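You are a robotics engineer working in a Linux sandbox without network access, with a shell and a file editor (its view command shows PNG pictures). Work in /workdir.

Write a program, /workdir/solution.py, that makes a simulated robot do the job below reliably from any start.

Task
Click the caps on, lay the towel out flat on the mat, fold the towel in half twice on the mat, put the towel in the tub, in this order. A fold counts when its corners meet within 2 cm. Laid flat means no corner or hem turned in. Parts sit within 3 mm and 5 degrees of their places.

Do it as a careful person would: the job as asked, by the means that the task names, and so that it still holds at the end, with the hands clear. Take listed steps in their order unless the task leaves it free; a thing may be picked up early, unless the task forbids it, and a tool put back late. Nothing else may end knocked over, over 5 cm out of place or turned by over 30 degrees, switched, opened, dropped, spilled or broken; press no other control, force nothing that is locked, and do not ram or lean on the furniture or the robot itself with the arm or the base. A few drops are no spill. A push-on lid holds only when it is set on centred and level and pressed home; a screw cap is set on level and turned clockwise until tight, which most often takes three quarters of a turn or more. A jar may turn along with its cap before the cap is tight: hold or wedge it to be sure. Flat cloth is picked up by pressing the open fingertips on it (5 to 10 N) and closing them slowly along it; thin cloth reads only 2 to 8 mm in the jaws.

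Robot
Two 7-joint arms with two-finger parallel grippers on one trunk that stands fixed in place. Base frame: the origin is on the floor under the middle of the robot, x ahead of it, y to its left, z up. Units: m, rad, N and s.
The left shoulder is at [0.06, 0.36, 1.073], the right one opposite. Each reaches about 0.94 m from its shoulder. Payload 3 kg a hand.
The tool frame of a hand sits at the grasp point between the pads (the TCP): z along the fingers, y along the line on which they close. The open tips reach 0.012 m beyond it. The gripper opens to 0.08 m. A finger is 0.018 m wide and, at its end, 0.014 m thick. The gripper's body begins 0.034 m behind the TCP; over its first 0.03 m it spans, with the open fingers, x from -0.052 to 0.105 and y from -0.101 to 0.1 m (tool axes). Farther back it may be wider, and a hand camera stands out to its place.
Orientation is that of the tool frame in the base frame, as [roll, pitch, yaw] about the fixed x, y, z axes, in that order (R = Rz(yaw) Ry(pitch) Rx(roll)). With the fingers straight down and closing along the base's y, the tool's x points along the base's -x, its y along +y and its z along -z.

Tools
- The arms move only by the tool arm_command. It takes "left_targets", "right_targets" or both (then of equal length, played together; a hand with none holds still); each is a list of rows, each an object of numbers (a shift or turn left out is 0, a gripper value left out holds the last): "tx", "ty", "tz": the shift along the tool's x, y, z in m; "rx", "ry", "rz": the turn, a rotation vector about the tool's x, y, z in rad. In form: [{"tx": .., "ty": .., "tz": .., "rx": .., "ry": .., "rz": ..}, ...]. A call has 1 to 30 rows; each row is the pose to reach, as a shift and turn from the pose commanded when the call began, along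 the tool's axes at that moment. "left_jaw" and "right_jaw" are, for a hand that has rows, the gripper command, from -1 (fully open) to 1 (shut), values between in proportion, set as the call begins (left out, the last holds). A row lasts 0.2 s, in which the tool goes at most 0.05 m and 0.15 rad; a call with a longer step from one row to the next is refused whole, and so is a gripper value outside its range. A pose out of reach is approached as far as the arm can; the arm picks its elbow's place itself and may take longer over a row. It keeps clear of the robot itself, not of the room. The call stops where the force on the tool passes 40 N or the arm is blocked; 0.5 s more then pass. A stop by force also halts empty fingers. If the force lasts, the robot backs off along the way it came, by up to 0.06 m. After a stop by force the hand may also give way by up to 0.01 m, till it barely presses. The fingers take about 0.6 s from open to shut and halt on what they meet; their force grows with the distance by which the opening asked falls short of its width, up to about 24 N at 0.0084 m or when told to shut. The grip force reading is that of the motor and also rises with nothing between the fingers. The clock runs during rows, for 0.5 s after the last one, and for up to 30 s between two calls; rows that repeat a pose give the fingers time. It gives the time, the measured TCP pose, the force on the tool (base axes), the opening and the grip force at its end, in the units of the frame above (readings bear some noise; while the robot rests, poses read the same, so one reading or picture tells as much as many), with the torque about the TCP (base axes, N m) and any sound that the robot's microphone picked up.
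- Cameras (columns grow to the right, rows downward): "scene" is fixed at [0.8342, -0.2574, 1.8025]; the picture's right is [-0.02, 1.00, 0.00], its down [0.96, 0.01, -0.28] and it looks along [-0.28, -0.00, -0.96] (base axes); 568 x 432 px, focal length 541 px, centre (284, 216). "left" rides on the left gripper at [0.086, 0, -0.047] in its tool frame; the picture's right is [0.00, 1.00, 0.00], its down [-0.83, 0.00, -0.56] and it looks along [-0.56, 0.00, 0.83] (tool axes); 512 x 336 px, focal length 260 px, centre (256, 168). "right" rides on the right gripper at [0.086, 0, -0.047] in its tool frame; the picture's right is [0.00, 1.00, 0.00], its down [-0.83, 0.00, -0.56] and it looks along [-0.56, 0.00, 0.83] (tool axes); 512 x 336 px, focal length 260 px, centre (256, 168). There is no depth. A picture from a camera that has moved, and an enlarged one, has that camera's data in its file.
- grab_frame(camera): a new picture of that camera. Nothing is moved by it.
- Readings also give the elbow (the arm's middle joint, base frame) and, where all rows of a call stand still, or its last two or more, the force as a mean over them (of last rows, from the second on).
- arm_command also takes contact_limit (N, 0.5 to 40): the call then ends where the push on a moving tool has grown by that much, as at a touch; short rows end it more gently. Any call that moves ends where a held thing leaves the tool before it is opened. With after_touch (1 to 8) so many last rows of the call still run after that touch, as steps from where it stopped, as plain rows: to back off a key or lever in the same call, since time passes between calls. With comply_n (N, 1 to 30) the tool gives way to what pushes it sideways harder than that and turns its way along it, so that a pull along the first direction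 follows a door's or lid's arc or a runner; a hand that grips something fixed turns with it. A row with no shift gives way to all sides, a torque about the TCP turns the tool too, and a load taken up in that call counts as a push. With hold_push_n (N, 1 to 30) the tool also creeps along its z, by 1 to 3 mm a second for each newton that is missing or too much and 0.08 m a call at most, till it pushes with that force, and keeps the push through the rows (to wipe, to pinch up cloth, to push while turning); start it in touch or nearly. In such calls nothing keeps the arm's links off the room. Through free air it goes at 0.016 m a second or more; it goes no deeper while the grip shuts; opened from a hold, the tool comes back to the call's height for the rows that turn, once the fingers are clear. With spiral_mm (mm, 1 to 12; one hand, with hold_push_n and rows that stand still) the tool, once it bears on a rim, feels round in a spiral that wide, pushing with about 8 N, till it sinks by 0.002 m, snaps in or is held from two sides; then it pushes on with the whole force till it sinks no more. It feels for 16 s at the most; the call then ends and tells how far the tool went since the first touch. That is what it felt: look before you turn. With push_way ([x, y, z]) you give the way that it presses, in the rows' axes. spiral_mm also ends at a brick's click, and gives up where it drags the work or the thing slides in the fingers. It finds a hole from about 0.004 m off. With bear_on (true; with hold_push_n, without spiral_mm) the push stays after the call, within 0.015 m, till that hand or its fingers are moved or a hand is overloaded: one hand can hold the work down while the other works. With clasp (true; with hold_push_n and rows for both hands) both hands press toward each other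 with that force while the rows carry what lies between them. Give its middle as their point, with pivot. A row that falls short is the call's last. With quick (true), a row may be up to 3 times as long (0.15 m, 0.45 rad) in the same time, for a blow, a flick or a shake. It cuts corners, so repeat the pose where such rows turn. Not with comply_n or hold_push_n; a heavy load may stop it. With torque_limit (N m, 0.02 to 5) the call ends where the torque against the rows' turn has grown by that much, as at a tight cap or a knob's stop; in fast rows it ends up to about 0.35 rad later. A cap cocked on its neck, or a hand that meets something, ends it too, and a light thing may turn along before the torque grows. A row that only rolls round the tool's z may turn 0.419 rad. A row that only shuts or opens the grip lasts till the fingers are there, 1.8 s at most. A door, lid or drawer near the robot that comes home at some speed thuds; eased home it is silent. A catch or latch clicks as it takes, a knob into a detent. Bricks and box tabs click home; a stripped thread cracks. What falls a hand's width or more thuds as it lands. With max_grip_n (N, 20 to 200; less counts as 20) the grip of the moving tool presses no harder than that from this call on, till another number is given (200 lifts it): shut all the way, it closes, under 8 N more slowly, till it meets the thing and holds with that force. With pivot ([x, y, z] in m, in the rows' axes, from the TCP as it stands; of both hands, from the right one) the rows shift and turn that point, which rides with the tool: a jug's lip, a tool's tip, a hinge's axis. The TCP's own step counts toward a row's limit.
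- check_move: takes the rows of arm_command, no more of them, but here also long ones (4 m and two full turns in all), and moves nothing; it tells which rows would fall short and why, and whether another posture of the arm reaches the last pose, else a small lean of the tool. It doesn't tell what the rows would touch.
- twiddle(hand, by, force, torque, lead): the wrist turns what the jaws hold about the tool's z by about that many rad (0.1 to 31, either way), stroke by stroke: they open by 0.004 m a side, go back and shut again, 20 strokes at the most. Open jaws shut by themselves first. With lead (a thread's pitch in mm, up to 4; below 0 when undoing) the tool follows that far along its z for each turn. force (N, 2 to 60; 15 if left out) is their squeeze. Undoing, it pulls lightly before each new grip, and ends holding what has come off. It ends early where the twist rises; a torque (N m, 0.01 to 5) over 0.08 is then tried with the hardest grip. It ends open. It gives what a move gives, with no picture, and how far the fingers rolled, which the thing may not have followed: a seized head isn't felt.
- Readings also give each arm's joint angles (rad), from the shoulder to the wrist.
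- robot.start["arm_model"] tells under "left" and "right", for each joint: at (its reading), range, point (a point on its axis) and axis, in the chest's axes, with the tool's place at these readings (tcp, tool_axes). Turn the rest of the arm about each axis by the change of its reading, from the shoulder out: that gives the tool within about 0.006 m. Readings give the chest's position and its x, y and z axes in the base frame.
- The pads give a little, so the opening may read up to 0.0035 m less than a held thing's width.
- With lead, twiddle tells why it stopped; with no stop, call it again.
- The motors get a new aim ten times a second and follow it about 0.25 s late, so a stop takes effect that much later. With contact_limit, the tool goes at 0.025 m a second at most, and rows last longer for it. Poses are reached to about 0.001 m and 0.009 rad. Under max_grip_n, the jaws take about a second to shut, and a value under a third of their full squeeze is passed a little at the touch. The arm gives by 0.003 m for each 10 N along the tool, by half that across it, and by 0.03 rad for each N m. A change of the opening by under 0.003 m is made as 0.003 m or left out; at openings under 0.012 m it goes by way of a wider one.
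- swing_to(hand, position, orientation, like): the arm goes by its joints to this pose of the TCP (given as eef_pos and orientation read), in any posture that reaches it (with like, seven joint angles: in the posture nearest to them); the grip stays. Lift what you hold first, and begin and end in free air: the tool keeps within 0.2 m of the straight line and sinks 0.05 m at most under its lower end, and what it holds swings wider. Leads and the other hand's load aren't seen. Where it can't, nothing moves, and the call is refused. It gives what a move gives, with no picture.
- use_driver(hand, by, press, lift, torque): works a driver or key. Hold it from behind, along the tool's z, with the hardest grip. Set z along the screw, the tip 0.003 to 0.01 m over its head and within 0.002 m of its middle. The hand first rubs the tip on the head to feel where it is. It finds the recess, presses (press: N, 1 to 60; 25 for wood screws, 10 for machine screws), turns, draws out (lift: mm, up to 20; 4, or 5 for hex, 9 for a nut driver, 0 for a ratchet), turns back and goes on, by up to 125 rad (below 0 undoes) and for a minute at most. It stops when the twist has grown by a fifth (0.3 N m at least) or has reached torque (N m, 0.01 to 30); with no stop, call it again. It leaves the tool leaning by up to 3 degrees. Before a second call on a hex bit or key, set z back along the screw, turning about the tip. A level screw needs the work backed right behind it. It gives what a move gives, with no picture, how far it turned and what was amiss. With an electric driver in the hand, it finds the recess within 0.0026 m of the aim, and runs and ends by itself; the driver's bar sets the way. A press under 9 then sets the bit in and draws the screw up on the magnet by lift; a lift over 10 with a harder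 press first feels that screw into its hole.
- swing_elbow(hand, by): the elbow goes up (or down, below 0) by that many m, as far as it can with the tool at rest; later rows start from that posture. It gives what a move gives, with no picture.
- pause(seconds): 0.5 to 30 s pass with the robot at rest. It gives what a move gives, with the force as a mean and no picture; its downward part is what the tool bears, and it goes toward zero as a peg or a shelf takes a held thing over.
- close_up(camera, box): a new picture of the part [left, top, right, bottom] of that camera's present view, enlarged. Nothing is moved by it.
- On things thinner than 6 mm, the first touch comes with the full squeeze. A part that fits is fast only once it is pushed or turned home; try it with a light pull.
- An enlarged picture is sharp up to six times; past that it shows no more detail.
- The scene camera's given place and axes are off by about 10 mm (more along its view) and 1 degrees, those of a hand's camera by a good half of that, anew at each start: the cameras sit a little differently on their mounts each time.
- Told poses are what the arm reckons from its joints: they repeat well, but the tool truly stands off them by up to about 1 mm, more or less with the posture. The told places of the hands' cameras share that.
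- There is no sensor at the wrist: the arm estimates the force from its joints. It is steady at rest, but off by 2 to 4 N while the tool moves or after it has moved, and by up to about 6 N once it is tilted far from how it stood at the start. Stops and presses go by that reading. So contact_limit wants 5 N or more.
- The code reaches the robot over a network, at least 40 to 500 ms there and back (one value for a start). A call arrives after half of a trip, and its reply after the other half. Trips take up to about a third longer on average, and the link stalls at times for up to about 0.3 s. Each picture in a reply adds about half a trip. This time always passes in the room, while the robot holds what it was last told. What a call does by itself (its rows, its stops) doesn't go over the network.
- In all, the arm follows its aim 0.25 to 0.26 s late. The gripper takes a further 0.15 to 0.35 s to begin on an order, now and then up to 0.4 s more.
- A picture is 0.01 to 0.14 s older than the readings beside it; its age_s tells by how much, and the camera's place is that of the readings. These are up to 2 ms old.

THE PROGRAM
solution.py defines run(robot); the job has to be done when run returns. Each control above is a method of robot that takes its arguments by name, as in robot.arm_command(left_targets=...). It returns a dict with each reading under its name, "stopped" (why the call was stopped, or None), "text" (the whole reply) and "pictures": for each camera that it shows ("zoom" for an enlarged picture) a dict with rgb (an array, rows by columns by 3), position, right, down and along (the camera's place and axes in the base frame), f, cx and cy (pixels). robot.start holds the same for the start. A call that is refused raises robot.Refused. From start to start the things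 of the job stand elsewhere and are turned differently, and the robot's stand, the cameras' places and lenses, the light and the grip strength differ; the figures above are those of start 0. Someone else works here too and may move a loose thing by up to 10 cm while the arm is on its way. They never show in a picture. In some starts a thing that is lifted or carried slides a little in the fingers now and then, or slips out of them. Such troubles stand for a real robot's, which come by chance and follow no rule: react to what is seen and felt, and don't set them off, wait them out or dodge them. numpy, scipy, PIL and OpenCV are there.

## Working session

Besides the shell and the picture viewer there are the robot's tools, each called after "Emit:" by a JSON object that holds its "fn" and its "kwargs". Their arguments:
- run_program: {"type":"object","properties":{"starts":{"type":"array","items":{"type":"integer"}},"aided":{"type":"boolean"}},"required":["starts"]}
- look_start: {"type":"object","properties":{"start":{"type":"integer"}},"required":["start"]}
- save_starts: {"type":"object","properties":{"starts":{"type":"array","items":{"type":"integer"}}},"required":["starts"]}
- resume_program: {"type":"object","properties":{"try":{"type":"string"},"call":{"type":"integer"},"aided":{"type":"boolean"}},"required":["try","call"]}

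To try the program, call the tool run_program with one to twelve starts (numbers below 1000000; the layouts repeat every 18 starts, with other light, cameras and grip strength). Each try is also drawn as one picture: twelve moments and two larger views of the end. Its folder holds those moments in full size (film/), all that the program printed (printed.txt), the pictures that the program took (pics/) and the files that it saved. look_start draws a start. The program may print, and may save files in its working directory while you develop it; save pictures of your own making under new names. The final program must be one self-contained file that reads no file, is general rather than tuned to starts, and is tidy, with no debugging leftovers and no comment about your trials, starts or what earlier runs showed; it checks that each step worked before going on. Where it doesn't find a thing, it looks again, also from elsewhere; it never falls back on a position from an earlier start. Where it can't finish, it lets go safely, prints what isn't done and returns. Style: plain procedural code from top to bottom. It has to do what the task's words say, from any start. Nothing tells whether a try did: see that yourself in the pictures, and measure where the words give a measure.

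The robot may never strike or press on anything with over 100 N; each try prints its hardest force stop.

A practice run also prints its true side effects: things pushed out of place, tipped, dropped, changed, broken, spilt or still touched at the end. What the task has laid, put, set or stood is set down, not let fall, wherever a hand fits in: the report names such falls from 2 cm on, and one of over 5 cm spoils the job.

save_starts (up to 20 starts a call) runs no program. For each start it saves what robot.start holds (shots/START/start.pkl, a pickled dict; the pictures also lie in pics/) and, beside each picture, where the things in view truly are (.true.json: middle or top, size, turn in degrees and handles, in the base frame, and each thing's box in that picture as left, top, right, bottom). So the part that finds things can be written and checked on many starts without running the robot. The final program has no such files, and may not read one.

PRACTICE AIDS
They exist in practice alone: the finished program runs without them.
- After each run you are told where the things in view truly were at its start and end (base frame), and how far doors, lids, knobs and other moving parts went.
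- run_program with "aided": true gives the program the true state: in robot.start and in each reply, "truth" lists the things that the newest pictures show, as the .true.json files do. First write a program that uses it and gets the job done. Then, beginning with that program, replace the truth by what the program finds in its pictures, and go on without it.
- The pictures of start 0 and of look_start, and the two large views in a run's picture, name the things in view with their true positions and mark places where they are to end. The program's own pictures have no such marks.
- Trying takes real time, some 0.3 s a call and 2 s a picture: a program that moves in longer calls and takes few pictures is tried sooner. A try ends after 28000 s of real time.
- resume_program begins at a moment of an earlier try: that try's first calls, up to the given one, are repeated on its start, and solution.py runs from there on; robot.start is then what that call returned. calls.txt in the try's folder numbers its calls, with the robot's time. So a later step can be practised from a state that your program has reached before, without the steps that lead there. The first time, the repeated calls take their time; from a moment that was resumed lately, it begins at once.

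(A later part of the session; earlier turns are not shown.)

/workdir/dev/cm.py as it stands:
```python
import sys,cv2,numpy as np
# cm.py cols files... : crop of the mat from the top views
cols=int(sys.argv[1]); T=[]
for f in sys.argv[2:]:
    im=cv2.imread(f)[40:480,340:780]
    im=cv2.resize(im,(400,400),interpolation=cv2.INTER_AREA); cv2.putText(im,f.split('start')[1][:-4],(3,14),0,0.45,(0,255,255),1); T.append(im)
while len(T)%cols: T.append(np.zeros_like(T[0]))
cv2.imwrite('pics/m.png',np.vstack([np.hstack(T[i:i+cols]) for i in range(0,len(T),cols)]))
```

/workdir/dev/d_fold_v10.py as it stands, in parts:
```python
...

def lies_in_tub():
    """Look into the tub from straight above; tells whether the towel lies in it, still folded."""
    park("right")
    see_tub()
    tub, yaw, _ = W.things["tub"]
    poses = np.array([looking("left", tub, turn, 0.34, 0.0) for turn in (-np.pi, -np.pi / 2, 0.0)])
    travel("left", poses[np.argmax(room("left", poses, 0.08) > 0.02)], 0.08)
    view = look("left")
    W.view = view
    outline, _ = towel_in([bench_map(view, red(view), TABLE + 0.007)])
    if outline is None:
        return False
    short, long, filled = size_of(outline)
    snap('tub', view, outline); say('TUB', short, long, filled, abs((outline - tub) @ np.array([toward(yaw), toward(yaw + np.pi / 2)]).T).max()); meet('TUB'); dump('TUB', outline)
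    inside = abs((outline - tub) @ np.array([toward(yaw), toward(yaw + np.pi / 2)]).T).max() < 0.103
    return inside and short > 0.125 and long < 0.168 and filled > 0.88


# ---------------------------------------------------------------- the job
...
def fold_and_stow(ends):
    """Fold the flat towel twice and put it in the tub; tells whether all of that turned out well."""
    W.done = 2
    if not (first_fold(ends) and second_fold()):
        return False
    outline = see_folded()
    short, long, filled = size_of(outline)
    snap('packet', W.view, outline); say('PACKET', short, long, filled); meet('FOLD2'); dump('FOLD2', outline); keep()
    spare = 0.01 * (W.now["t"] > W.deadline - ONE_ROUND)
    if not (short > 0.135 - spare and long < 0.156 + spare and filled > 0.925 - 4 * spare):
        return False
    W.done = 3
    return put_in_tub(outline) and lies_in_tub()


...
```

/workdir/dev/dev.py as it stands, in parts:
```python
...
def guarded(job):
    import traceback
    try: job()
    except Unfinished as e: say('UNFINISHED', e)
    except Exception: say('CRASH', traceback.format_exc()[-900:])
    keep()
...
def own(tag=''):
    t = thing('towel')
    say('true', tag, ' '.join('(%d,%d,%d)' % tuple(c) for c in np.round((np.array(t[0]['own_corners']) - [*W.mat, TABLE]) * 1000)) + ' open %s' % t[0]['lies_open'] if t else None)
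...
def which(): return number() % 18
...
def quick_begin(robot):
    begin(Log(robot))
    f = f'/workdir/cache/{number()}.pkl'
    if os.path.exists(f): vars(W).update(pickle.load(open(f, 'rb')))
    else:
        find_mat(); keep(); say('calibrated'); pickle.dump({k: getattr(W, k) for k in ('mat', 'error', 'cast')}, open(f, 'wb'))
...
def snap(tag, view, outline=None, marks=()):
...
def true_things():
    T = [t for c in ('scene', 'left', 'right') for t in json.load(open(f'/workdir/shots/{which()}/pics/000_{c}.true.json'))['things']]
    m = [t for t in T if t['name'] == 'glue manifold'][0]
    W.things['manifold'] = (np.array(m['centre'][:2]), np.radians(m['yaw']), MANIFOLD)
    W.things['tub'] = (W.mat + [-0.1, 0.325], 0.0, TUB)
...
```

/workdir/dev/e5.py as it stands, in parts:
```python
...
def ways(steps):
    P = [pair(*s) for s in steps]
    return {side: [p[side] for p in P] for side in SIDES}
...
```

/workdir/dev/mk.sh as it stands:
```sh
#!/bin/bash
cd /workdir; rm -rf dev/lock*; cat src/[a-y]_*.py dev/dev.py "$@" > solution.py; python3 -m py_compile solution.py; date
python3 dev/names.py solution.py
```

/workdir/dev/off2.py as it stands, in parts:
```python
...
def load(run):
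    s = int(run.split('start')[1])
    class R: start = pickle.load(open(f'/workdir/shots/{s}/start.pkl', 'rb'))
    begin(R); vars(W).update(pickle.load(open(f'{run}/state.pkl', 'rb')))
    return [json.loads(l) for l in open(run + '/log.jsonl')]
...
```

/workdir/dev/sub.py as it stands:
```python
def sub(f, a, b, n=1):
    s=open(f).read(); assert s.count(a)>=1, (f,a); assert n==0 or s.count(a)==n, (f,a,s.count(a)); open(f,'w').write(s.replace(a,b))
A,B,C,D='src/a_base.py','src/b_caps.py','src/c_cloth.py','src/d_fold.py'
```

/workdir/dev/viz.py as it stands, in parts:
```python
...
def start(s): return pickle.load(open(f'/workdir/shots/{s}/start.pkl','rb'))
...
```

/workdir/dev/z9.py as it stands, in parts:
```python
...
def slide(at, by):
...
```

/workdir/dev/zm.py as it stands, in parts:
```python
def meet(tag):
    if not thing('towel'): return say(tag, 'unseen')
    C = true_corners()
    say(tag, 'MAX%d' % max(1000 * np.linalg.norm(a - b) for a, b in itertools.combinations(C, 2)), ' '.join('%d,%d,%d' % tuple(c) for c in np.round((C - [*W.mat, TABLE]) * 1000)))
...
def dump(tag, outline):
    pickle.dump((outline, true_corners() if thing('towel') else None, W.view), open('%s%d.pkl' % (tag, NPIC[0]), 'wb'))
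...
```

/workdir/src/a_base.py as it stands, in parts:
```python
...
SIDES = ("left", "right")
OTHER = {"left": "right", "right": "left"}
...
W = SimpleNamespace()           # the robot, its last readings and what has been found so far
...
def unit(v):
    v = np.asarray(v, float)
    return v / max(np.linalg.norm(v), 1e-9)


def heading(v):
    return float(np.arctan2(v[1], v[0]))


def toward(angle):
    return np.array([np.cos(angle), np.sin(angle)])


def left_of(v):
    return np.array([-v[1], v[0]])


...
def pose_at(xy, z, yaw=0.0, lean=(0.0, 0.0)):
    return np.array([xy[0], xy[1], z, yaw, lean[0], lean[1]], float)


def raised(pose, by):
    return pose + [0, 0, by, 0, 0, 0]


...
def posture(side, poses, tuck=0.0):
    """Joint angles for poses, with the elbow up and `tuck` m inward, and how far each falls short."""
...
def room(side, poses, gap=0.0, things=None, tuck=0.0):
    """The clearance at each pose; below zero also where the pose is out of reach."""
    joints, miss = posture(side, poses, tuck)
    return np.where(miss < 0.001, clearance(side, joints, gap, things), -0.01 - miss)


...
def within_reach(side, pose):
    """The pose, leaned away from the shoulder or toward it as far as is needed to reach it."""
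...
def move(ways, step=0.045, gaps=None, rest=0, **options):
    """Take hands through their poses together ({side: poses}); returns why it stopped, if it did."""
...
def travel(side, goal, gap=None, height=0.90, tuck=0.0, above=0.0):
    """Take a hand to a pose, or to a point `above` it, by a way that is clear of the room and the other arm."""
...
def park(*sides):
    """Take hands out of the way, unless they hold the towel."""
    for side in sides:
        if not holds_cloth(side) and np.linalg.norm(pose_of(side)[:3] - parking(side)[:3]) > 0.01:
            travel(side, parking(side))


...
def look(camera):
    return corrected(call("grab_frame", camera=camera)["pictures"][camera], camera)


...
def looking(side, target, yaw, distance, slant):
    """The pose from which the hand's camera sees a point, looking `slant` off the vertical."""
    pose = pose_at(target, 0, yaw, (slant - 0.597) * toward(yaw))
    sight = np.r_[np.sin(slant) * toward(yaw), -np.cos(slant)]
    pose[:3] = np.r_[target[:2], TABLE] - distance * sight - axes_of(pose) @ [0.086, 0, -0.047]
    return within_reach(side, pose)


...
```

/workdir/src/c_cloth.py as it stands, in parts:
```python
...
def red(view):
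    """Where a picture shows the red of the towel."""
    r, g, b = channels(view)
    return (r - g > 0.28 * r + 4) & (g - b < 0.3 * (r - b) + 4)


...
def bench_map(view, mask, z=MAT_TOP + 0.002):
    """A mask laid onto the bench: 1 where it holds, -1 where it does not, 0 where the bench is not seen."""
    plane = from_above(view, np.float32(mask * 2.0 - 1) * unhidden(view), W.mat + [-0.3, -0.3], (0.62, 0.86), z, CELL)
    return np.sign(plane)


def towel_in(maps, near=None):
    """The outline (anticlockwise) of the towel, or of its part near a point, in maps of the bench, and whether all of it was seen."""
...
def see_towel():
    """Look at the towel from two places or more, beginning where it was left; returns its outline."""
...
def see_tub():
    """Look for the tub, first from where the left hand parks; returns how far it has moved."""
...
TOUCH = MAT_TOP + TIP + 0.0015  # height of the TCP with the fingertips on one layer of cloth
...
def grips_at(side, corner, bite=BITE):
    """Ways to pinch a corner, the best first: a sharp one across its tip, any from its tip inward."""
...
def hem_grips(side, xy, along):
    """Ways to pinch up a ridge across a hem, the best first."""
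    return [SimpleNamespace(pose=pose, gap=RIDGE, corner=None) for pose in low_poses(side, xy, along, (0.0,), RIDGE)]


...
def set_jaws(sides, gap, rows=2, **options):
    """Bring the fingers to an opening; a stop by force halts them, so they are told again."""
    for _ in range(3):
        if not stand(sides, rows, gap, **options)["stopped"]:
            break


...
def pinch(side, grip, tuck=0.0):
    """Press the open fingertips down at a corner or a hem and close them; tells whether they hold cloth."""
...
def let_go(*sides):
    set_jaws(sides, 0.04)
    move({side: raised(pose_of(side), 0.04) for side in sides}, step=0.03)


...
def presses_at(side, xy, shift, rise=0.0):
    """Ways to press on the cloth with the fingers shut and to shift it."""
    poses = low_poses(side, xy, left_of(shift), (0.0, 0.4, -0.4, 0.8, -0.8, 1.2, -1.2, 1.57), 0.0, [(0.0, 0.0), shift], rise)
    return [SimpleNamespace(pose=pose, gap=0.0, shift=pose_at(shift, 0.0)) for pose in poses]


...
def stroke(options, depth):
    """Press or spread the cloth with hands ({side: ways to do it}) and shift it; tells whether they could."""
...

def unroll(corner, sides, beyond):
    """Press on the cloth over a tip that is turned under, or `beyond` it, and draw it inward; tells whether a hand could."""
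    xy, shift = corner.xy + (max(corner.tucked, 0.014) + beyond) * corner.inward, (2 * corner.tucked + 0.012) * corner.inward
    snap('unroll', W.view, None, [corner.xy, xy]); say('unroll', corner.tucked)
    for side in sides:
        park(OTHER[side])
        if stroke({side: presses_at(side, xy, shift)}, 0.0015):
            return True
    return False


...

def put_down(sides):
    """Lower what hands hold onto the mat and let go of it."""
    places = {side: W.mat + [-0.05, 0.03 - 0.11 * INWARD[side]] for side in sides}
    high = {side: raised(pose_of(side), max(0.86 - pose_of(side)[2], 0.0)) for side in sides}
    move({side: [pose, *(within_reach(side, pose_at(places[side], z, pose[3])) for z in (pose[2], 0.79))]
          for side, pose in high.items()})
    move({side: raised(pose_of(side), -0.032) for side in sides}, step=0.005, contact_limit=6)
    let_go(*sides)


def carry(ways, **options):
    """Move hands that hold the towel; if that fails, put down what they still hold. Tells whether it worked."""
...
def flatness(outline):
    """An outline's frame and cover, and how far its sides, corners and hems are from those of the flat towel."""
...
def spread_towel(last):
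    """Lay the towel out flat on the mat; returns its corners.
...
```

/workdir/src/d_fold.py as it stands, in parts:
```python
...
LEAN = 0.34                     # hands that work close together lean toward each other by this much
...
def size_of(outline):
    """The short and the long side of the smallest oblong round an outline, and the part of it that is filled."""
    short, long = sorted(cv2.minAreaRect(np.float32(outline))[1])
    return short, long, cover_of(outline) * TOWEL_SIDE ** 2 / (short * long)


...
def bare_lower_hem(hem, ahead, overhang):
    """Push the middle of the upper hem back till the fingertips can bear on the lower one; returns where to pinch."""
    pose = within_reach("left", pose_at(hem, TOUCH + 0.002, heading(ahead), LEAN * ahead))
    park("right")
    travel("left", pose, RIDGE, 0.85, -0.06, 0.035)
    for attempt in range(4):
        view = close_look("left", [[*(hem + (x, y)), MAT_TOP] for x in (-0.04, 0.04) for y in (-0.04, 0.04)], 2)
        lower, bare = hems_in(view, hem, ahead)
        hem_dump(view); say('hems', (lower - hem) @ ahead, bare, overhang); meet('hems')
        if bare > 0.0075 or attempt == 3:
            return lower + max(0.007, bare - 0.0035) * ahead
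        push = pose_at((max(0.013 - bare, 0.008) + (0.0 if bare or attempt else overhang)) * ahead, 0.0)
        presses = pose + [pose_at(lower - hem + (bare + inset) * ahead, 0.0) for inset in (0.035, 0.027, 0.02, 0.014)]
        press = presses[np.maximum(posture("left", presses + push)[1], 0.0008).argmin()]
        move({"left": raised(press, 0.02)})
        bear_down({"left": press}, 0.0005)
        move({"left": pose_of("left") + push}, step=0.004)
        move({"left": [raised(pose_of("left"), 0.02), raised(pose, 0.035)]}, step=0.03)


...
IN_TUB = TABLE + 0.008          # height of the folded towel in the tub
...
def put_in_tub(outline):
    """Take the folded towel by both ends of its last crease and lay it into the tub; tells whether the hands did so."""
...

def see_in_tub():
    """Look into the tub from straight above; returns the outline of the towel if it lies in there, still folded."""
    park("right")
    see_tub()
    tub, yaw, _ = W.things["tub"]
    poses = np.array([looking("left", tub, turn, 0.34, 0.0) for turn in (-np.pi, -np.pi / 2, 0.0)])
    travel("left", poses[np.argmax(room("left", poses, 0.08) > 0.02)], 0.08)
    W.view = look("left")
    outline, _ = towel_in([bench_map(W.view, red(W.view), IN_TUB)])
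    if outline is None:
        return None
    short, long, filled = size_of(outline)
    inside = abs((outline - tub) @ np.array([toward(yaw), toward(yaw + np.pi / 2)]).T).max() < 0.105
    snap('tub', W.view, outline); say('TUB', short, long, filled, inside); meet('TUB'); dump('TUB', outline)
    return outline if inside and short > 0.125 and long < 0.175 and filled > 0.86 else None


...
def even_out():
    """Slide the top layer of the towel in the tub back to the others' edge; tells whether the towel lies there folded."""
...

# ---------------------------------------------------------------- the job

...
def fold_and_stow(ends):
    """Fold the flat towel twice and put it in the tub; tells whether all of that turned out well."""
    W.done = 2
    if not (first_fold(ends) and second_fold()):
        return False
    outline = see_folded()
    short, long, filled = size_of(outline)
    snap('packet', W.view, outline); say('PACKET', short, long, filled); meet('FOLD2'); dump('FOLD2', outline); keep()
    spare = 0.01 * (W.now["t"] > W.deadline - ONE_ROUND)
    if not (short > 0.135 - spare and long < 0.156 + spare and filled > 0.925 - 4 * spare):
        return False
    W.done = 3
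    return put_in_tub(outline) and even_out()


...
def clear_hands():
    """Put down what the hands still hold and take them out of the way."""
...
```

View /workdir/pics/m.png

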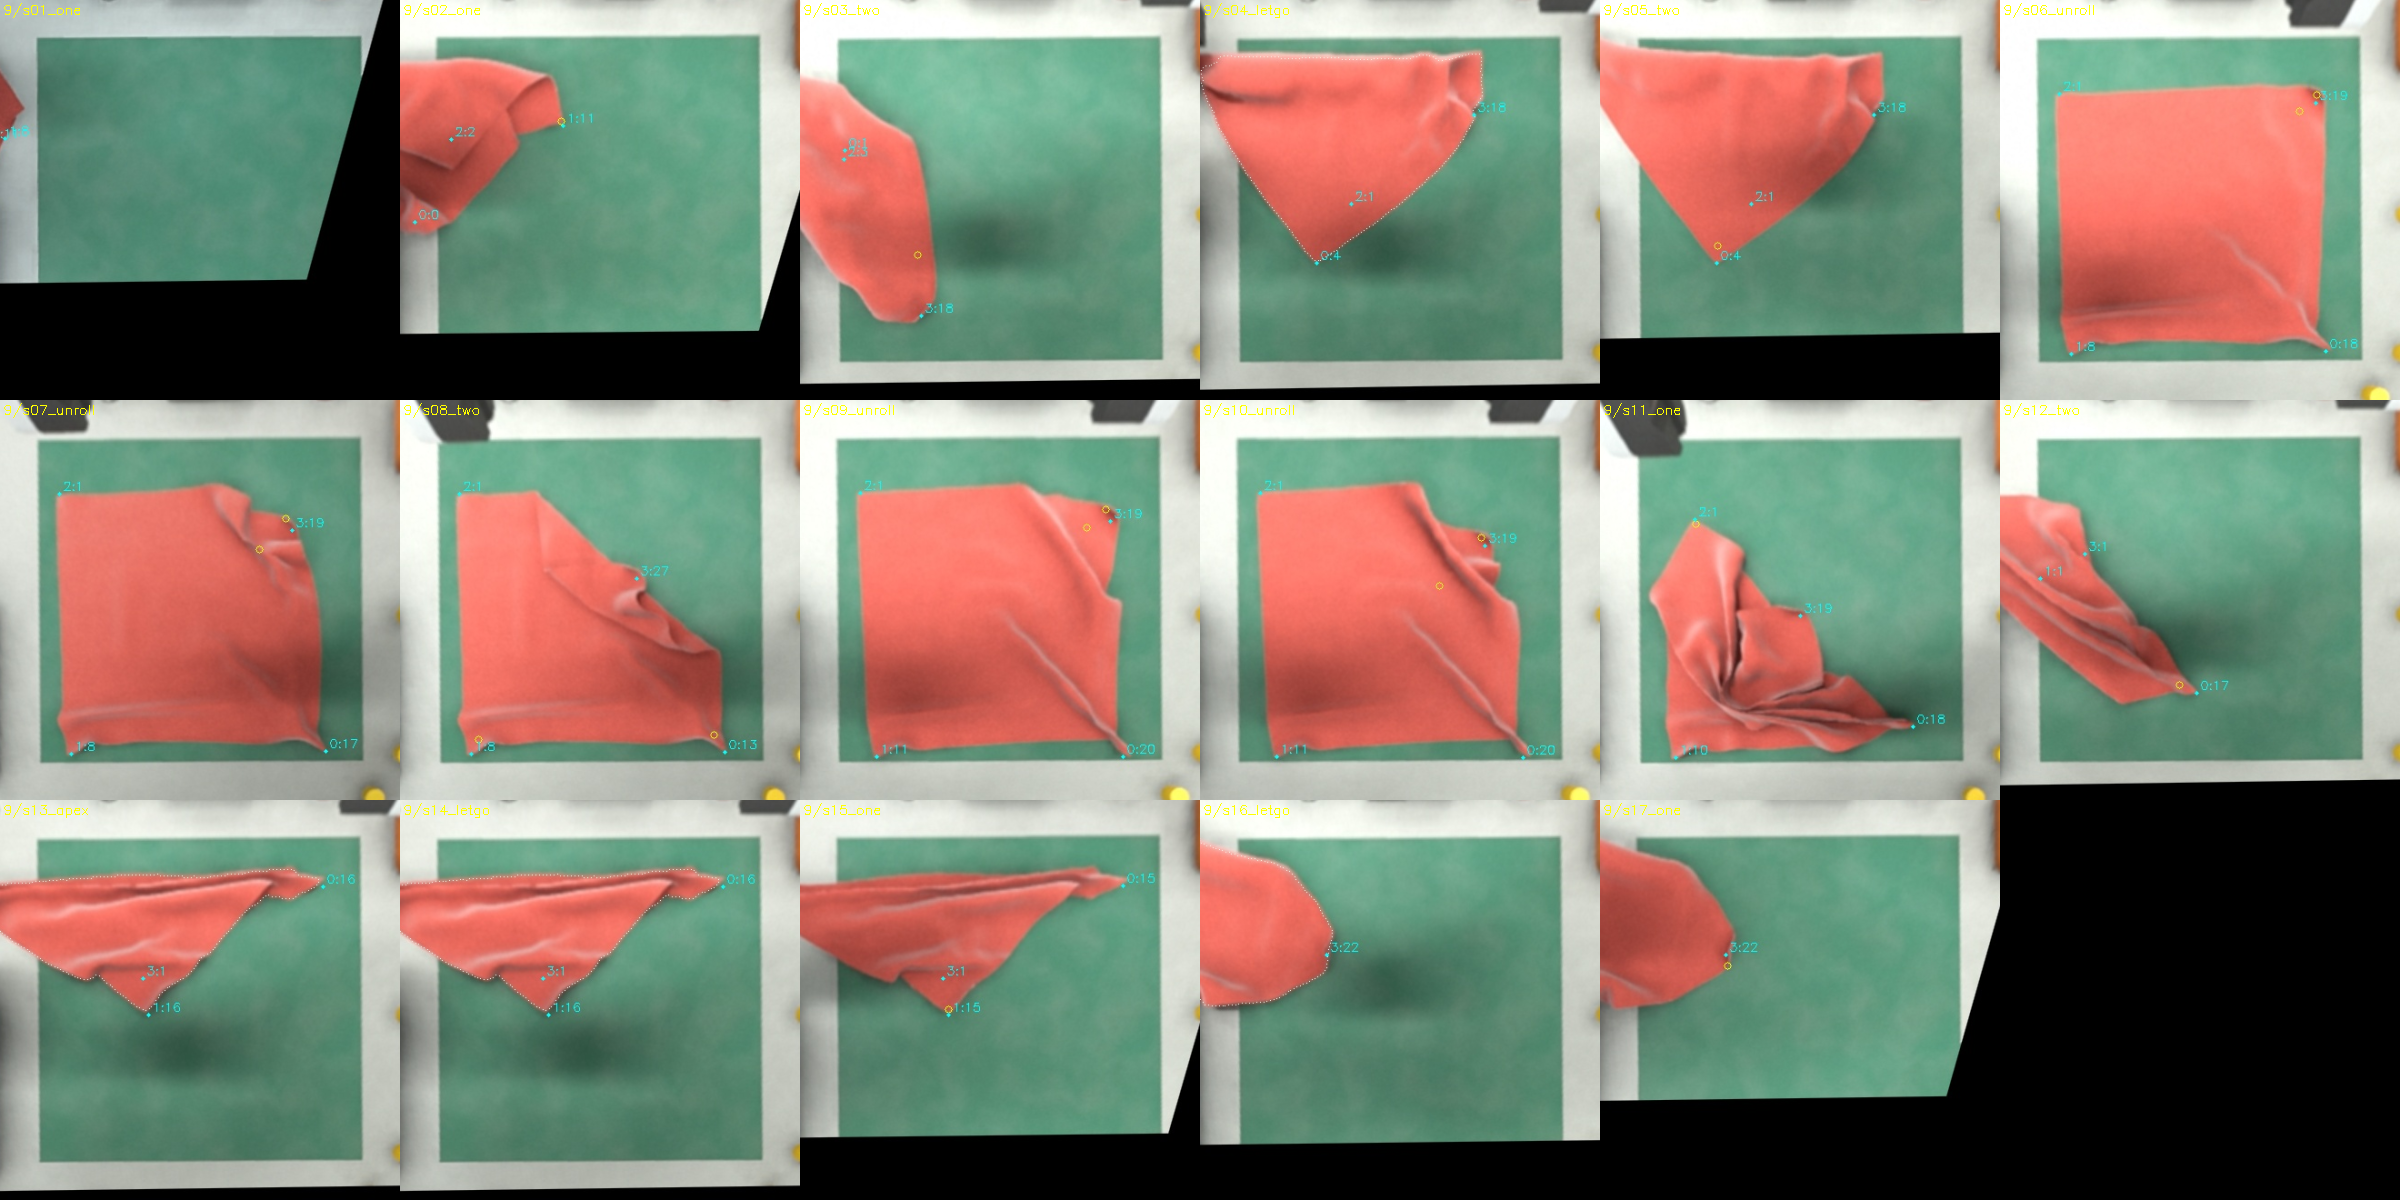

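```bash
cd /workdir; cat > dev/t42.py <<'E'
import glob,re,sys
for run in sorted(glob.glob('runs/0[789]*_start*')):
    try: L=open(run+'/notes.txt').read().split('\n')
    except: continue
    seq=[]
    for l in L:
        m=re.match(r'\[(\d+) \d+s\] (.*)',l)
        if not m: continue
        w=m.group(2).split()
        if not w: continue
        if w[0]=='SEEN' and float(w[1])>0.6:
            try: seq.append('c%s/t%d'%(w[1].lstrip('0')[:3],max(map(float,re.findall(r'\[([^\]]*)\]',m.group(2))[1].split()))))
            except: pass
        elif w[0]=='unroll': seq.append('U')
        elif w[0]=='turnout': seq.append('T')
        elif w[0]=='did': seq.append(w[1])
        elif w[0]=='true' and w[1]=='FLAT': seq.append('FLAT')
    s=' '.join(seq)
    if 'U' in seq or 'T' in seq:
        i=min(k for k,x in enumerate(seq) if x in 'UT')
        print(run[5:],' '.join(seq[max(i-2,0):]))
E
python3 dev/t42.py
```

```text
086_start15 U one aslant hem c.96/t2 c.96/t3 c.98/t3 c1.0/t2 FLAT
086_start3 U one tips bared None U one None one None one aslant hem c.93/t12 c.96/t4 c.99/t14 c1.0/t4 FLAT
086_start7 U one aslant None one tips bared None one tips None one one tips None U one U one
086_start8 hem c.90/t42 U c.90/t51 U c.90/t50 U c.89/t2 c.93/t2 c.98/t1 c1.0/t2 FLAT
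086_start9 U one None one U one U one None one None one U one U one U one U one U one None one aslant hem one aslant hem c.88/t31 U
088_start15 one one U None one tips None
088_start21 hem c.92/t22 U c.88/t15 hem c.93/t11
088_start25 one one T T T T aslant hem c.89/t18
088_start27 one one U U U U None one aslant
088_start3 c.91/t2 c.94/t20 U
088_start7 one one U None one None one U None
089_start111 c.95/t15 c.98/t32 T c.99/t34 hem c.91/t16 c.93/t5 c.99/t16 T c1.0/t14 c1.0/t13 c1.0/t16 hem
089_start112 c.95/t9 c.95/t9 T c.96/t6 c.96/t8 c.97/t10 c.97/t6 FLAT one None
089_start115 c.96/t16 c1.0/t20 T c1.0/t15 c1.0/t14
090_start7 hem c.84/t28 U
090_start9 hem c.92/t15 U c.88/t44 U c.70/t92 hem c.89/t16 U c.83/t70 U one tips None one None
```

```bash
cd /workdir; python3 dev/cm.py 7 $(ls runs/086_start8/s*_{unroll,flat}.jpg | sort | head -5) $(ls runs/088_start21/s*_{unroll,two}.jpg | sort | tail -3) runs/088_start3/s*_unroll.jpg runs/090_start7/s16_unroll.jpg $(ls runs/089_start111/s*_{turnout,flat}.jpg | sort) $(ls runs/089_start115/s*_{turnout,flat}.jpg | sort); sed -n '/^def smooth_out/,/^def next_hang/p' dev/c_cloth_v14.py
```

```text
def smooth_out(outline):
    """Draw the diagonals of a spread towel taut in turn while that helps; returns its outline and whether it lies flat."""
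    flaws, k, mends = [], None, []
    while True:
        seen = flatness(outline)
        if seen.cover < 0.8 or seen.sides > 0.045 or seen.tips.max() > 0.08 or seen.off > 0.22:
            return outline, False
        stubborn = seen.tips.max() > 0.008 and len(flaws) > 1 and turn_out not in mends
        if stubborn or seen.tips.max() > 0.02:
            tip = seen.frame.reshape(4, 2)[seen.tips.argmax()]
            corner = SimpleNamespace(xy=outline[np.linalg.norm(outline - tip, axis=1).argmin()],
                                     inward=unit(seen.frame.mean((0, 1)) - tip), tucked=seen.tips.max())
            mends.append(turn_out if stubborn or len(mends) == 1 else unroll)
            if len(mends) > 3 or not (mends[-1](corner, SIDES if tip[1] > W.mat[1] else SIDES[::-1]) or stubborn):
                return outline, False
            outline = see_towel()
            continue
        snap('flat', W.view, outline, seen.frame.reshape(-1, 2))
        doubt = 0.6 + 0.2 * max(len(flaws), 2)      # a size that no stroke changes may be an error of the cameras
        flaws.append(max((1.02 - seen.cover) / 0.03 / doubt, seen.sides / 0.011 / doubt, seen.tips.max() / 0.008,
                         seen.hems / 0.01, (seen.off - 0.174) / 0.01))
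        if len(flaws) > 2 and flaws[-1] < 1:
            return outline, True
        if len(flaws) > 7 or (len(flaws) > 3 and flaws[-1] > min(flaws[:-2]) - 0.1):
            return outline, False
        inward = np.where(seen.tips > 0.008, 2 * seen.tips, 0.0)
        if len(flaws) < 3:
            inward[:, W.leading] = np.maximum(inward[:, W.leading], 0.007)
        lefts, rights = seen.frame
        k = int(np.argmin(np.linalg.norm(lefts - rights[::-1], axis=1))) if k is None else 1 - k
        if not draw_apart(outline, lefts[k], rights[1 - k], (inward[0, k], inward[1, 1 - k]), 0.018 * (seen.off > 0.178)):
            return outline, False
        outline = see_towel()


def next_hang(outline, last):
```

View /workdir/pics/m.png

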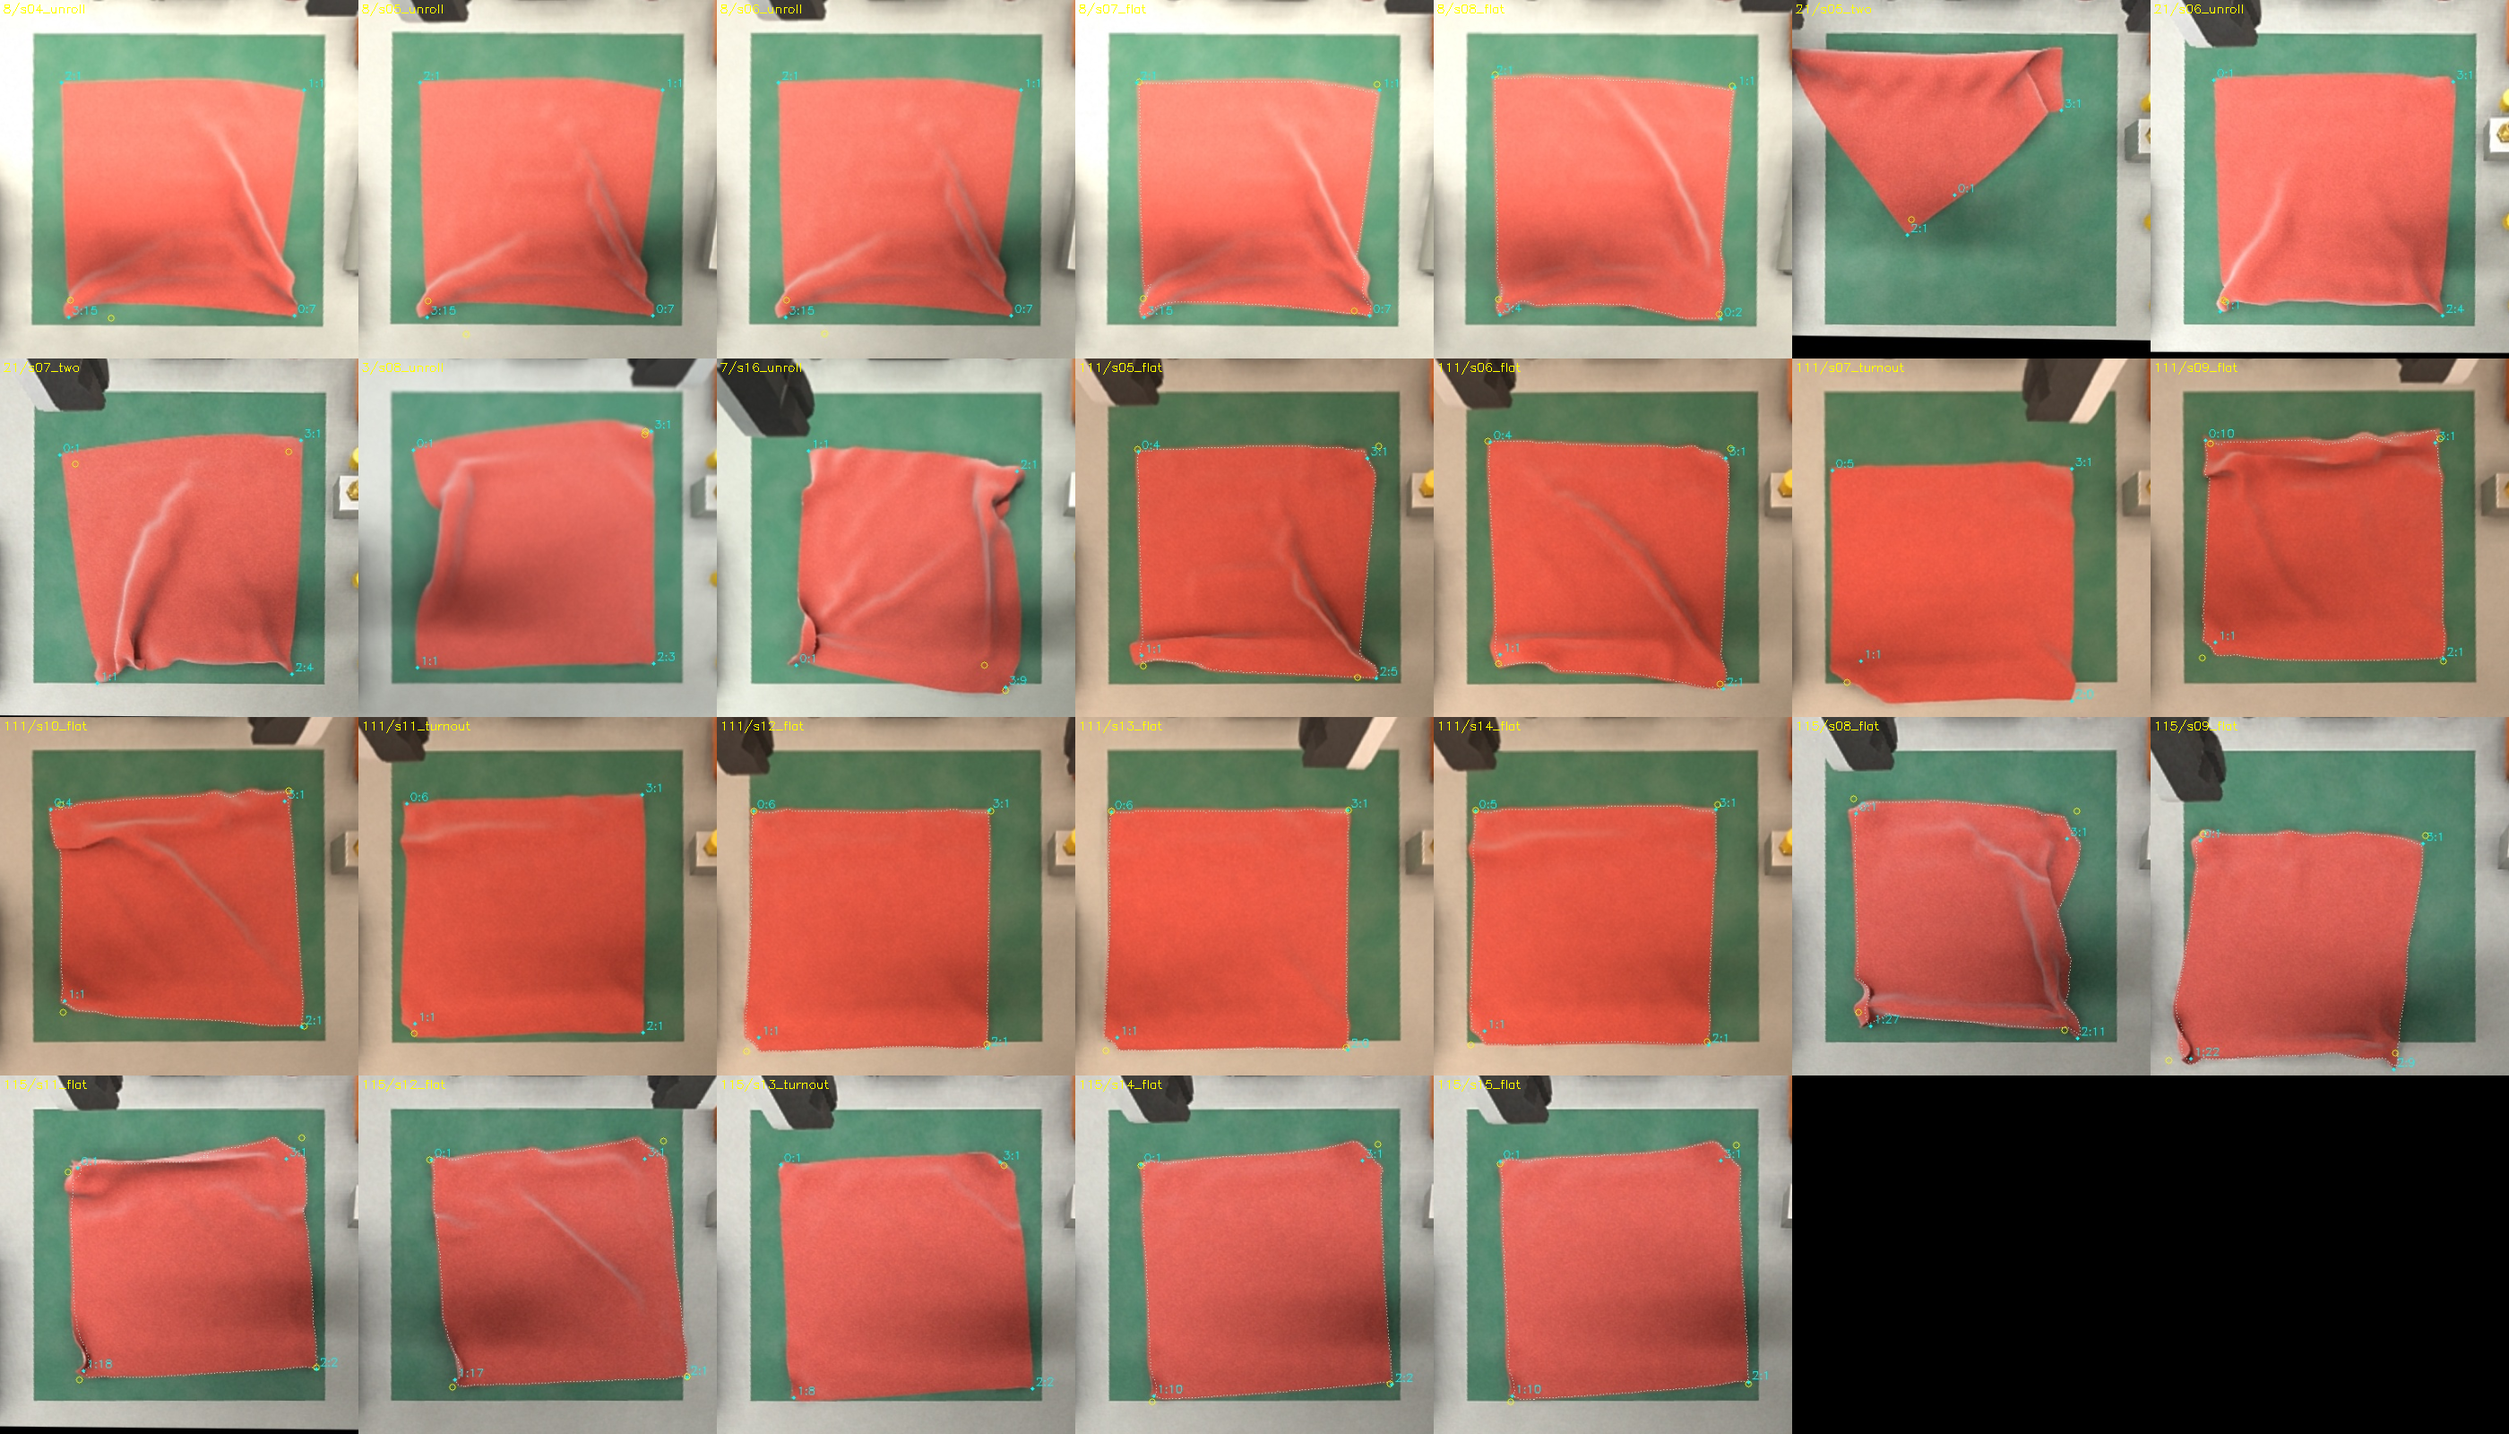

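```bash
cd /workdir; cat > dev/t43.py <<'E'
import pickle,glob,json
src=''.join(open(f).read() for f in sorted(glob.glob('/workdir/src/[a-d]_*.py'))); exec(src)
np.set_printoptions(precision=4,suppress=True,linewidth=200)
say=print
for s,hem in ((4,(0.385,-0.383)),(6,(0.385,-0.381))):
    W.robot=SimpleNamespace(start=pickle.load(open(f'shots/{s}/start.pkl','rb')))
    ahead=np.array([1.,0.02]); hem=np.array(hem)
    pose = within_reach("left", pose_at(hem, TOUCH + 0.002, heading(ahead), LEAN * ahead)); print(pose)
    presses = pose + [pose_at(inset * ahead, 0.0) for inset in (0.035, 0.027, 0.02, 0.014,0.0,-0.013)]
    for tuck in (0,-0.06):
        j,m=posture('left',presses+pose_at(0.013*ahead,0),tuck); print(m, j[:,3])
print(W.robot.start['arm_model']['left']['range'])
E
python3 dev/t43.py
```

```text
[ 0.385  -0.383   0.7565  0.02    0.34    0.0068]
[0.0209 0.1433 0.1082 0.0559 0.     0.    ] [0.6547 0.6547 0.6547 0.6547 0.6722 0.7637]
[0.1578 0.1418 0.11   0.0594 0.0001 0.0001] [0.6547 0.6547 0.6547 0.6547 0.6586 0.7463]
[ 0.385  -0.381   0.7565  0.02    0.34    0.0068]
[0.1633 0.1256 0.062  0.0341 0.     0.    ] [0.685  0.6547 0.6547 0.6547 0.7149 0.7949]
[0.1528 0.1279 0.0653 0.0385 0.0001 0.0001] [0.6547 0.6547 0.6547 0.6547 0.6994 0.7764]
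[[-2.86234, 2.86234], [-1.72788, 1.72788], [-2.86234, 2.86234], [0.10472, 3.03687], [-2.86234, 2.86234], [-0.57596, 3.12414], [-3.64774, 2.07694]]
```

```bash
cd /workdir; cp src/c_cloth.py dev/c_cloth_v15.py; cp src/d_fold.py dev/d_fold_v11.py; python3 - <<'E'
import re
exec(open('dev/sub.py').read())
sub(D, """        press = presses[np.maximum(posture("left", presses + push)[1], 0.0008).argmin()]
""", """        press = presses[np.argmax(np.r_[posture("left", presses[:-1] + push)[1] < 0.001, True])]
""")
s = open(D).read()
a, b = s.index('def see_in_tub():'), s.index('# ---------------------------------------------------------------- the job')
s = s[:a] + '''def lies_in_tub():
    """Look into the tub from straight above; tells whether the towel lies in there, still folded."""
    park("right")
    see_tub()
    tub, yaw, _ = W.things["tub"]
    poses = np.array([looking("left", tub, turn, 0.34, 0.0) for turn in (-np.pi, -np.pi / 2, 0.0)])
    travel("left", poses[np.argmax(room("left", poses, 0.08) > 0.02)], 0.08)
    W.view = look("left")
    outline, _ = towel_in([bench_map(W.view, red(W.view), IN_TUB)])
    if outline is None:
        return False
    short, long, filled = size_of(outline)
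    inside = abs((outline - tub) @ np.array([toward(yaw), toward(yaw + np.pi / 2)]).T).max() < 0.105
    snap('tub', W.view, outline); say('TUB', short, long, filled, inside); meet('TUB'); dump('TUB', outline)
    return inside and short > 0.125 and long < 0.175 and filled > 0.86


''' + s[b:]
s = s.replace('put_in_tub(outline) and even_out()', 'put_in_tub(outline) and lies_in_tub()')
open(D, 'w').write(s)

s = open(C).read()
a, b = s.index('def unroll(corner'), s.index('def put_down(sides)')
s = s[:a] + '''def slide(xy, shift):
    """Press on the cloth with the hand on that side, or else with the other, and shift it; tells whether one could."""
    for side in SIDES if xy[1] > W.mat[1] else SIDES[::-1]:
        park(OTHER[side])
        if stroke({side: presses_at(side, xy, shift)}, 0.0015):
            return True
    return False


''' + s[b:]
a, b = s.index('def smooth_out(outline)'), s.index("        snap('flat', W.view")
s = s[:a] + '''def mend_corner(outline, seen, beyond):
    """Unroll the corner of which most is missing and draw its tip out again; tells whether the hands could.

    The first stroke, begun over a tip that is turned under or `beyond` it, bares it. The second lays any tip flat.
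    """
    corner, missing = seen.frame.reshape(4, 2)[seen.tips.argmax()], seen.tips.max()
    inward, edge = unit(seen.frame.mean((0, 1)) - corner), outline[np.linalg.norm(outline - corner, axis=1).argmin()]
    snap('unroll', W.view, None, [edge]); say('unroll', missing, beyond); own('before')
    if not slide(edge + (max(missing, 0.014) + beyond) * inward, (2 * missing + 0.012) * inward):
        return False
    outline = see_towel()
    tip = outline[np.argmin(np.where(abs((outline - edge) @ left_of(inward)) < 0.02, outline @ inward, np.inf))]
    snap('drawout', W.view, None, [tip, corner]); own('unrolled')
    return slide(tip + max(0.009, missing / 2) * inward, edge - missing * inward - tip)


def smooth_out(outline):
    """Draw the diagonals of a spread towel taut in turn while that helps; returns its outline and whether it lies flat."""
    flaws, k, mends = [], None, 0
    while True:
        seen = flatness(outline)
        if seen.cover < 0.8 or seen.sides > (0.065 if mends else 0.045) or seen.tips.max() > 0.08 or seen.off > 0.22:
            return outline, False
        if seen.tips.max() > (0.008 if len(flaws) > 1 else 0.02):
            if mends > 2 or not mend_corner(outline, seen, W.beyonds[mends % 2]):
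                return outline, False
            outline, flaws, k, mends = see_towel(), flaws and [np.inf], None, mends + 1
            own('mended')
            continue
''' + s[b:]
open(C, 'w').write(s)
E
cat > dev/w6.py <<'E'
PATHS = {
 'A': ((-0.06,0.19),(-0.06,0.16),(-0.085,0.15),(-0.085,0.14),(-0.03,0.105),(0.01,0.06),(0.04,0.02),(0.058,0.012)),
 'B': ((-0.135,0.19),(-0.135,0.16),(-0.125,0.15),(-0.07,0.135),(-0.03,0.11),(0.0,0.07),(0.025,0.035),(0.06,0.012)),
 'C': ((-0.135,0.19),(-0.135,0.16),(-0.125,0.15),(-0.075,0.12),(-0.035,0.08),(0.0,0.04),(0.03,0.02),(0.06,0.012)),
 'D': ((-0.135,0.19),(-0.135,0.175),(-0.125,0.168),(-0.06,0.155),(-0.02,0.12),(0.01,0.07),(0.035,0.03),(0.06,0.012)),
 'E': ((-0.06,0.19),(-0.06,0.16),(-0.092,0.15),(-0.092,0.132),(-0.045,0.10),(0.0,0.06),(0.04,0.02),(0.064,0.012)),
}
_lay, _ways = lay_doubled, tub_ways
def tub_ways(near, far):
    W.ends = near, far
    return _ways(near, far)
def lay_doubled(ways, hung=4, gap=0.03):
    global TUB_WAY
    if hung == 4: return _lay(ways, hung, gap)
    order = list('ABCDE'); k = W.order % 5; order = order[k:] + order[:k]
    for i, name in enumerate(order + ['B']):
        TUB_WAY = PATHS[name]; ways = _ways(*W.ends)
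        if i == 0: ok = carry({s: w[1:6] for s, w in ways.items()}, step=0.025, rest=2)
        else: ok = carry({s: np.vstack([w[-1] + [0, -0.04, 0.1, 0, 0, 0], w[-1] + [0, -0.07, 0.185, 0, 0, 0], w[3:6]]) for s, w in ways.items()}, step=0.025, rest=2)
        if not ok: return False
        meet('hung' + name)
        if not carry({s: w[6:] for s, w in ways.items()}, step=0.02): return False
        meet('laid' + name)
    set_jaws(SIDES, gap, max_grip_n=200)
    return True
def spoil(ends, kind, size, side, far):
    corner = ends[side][far]; inward = unit(np.mean([*ends.values()], (0, 1)) - corner)
    park(OTHER[side])
    if kind == 'under':
        grip = hem_grips(side, corner + size * inward, inward)[0]
        if not pinch(side, grip): return say('no spoil')
        p = grip.pose
        move({side: [raised(p, size + 0.005), p + pose_at(0.01 * inward, size - 0.005), p + pose_at(-0.005 * inward, 0.005)]}, step=0.008)
        let_go(side)
    else:
        grip = grips_at(side, SimpleNamespace(xy=corner, inward=inward, angle=1.57, square=1.0))[0]
        if not pinch(side, grip): return say('no spoil')
        p = grip.pose
        move({side: [p + pose_at(0.7 * size * inward, size), p + pose_at(2 * size * inward, 0.006)]}, step=0.008)
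        let_go(side)
    slide(corner + (size + 0.008) * inward, -0.003 * inward)
    own('spoilt')
SPOIL = {0: ('under', 0.03, 'left', 0), 1: ('under', 0.04, 'right', 1), 5: ('top', 0.022, 'left', 1), 11: ('under', 0.024, 'right', 1),
         14: ('under', 0.03, 'left', 1), 8: ('under', 0.024, 'left', 0)}
def job():
    see_tub(); W.towel = W.head = W.mat + [0.12, 0.33]
    ends = spread_towel(None)
    if which() in SPOIL:
        spoil(ends, *SPOIL[which()]); ends = spread_towel('hem')
    say('DONE' if fold_and_stow(ends) else 'FAILED'); clear_hands(); meet('END')
def run(robot):
    quick_begin(robot); true_things(); W.deadline = 1e9; W.cap = 680
    W.order = [0, 1, 5, 11, 14, 8, 2, 4, 6, 17, 9, 15].index(which())
    W.beyonds = (0.012, -0.004) if W.order % 2 else (-0.004, 0.012)
    guarded(job)
E
bash dev/mk.sh dev/zm.py dev/w6.py; cat dev/dry.py | head -60
```

```text
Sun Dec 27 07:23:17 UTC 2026
undefined: set()
import os, sys, shutil, time
sys.path.insert(0, '/workdir/dev'); from fake import *
shutil.rmtree('/tmp/dry', ignore_errors=True); os.makedirs('/tmp/dry'); os.chdir('/tmp/dry')
exec(open('/workdir/solution.py').read())
s = int(sys.argv[1]); R = Fake(globals(), s); quick_begin(R); true_things(); params(int(sys.argv[2])); W.towel = W.head = W.mat.copy(); W.deadline = 1e9
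t0 = time.time()
see_tub()
R.poly = box(-0.16, 0.133, -0.147, 0.147); ends = spread_towel(None)
old = lay_doubled; N = [0]
def lay_doubled(ways, *a):
    ok = old(ways, *a); N[0] += 1; c = (ways['left'][-1][:2] + ways['right'][-1][:2]) / 2 - W.mat
    R.poly = (box(-0.12, 0.03, -0.147, 0.147) if N[0] == 1 else box(-0.075, 0.075, -0.14, 0.005)) + c; return ok
print(fold_and_stow(ends))
R.poly = box(-0.16, 0.11, -0.147, 0.147); o = see_towel()
for far in (False, True):
    pairs = hem_pairs(o, corners_of(o), far); print([(p.far, round(p.merit, 2)) for p in pairs]); hang_by_hem(pairs[0])
R.poly = np.array([[-0.14, -0.05], [0.0, -0.02], [0.12, 0.27], [-0.11, 0.1]]); o = see_towel(); hang_by_one([max(corners_of(o), key=lambda c: c.xy.sum())], True, grips_at)
print(next_hang(see_towel(), 'one'))
R.poly = np.array([[-0.07, 0.08], [0.14, -0.12], [0.14, 0.28]]); print(next_hang(see_towel(), 'tips')); print(next_hang(see_towel(), 'bared'))
put_down(['left']); clear_hands()
print(open('notes.txt').read(), time.time() - t0)
R.poly = np.array([[-0.16, -0.147], [0.09, -0.147], [0.133, -0.104], [0.133, 0.147], [-0.16, 0.147]]); print(smooth_out(see_towel())[1])
R.poly = np.array([[0.05, 0.25], [0.2, 0.25], [0.2, 0.37], [0.17, 0.4], [0.05, 0.4]]); print(len(likely_corners(see_towel(), None)))
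print(open('notes.txt').read()[-900:])
print(turn_out(SimpleNamespace(xy=W.mat+[0.13,-0.13], inward=unit([-1,1]), tucked=0.012), ['right']))
```

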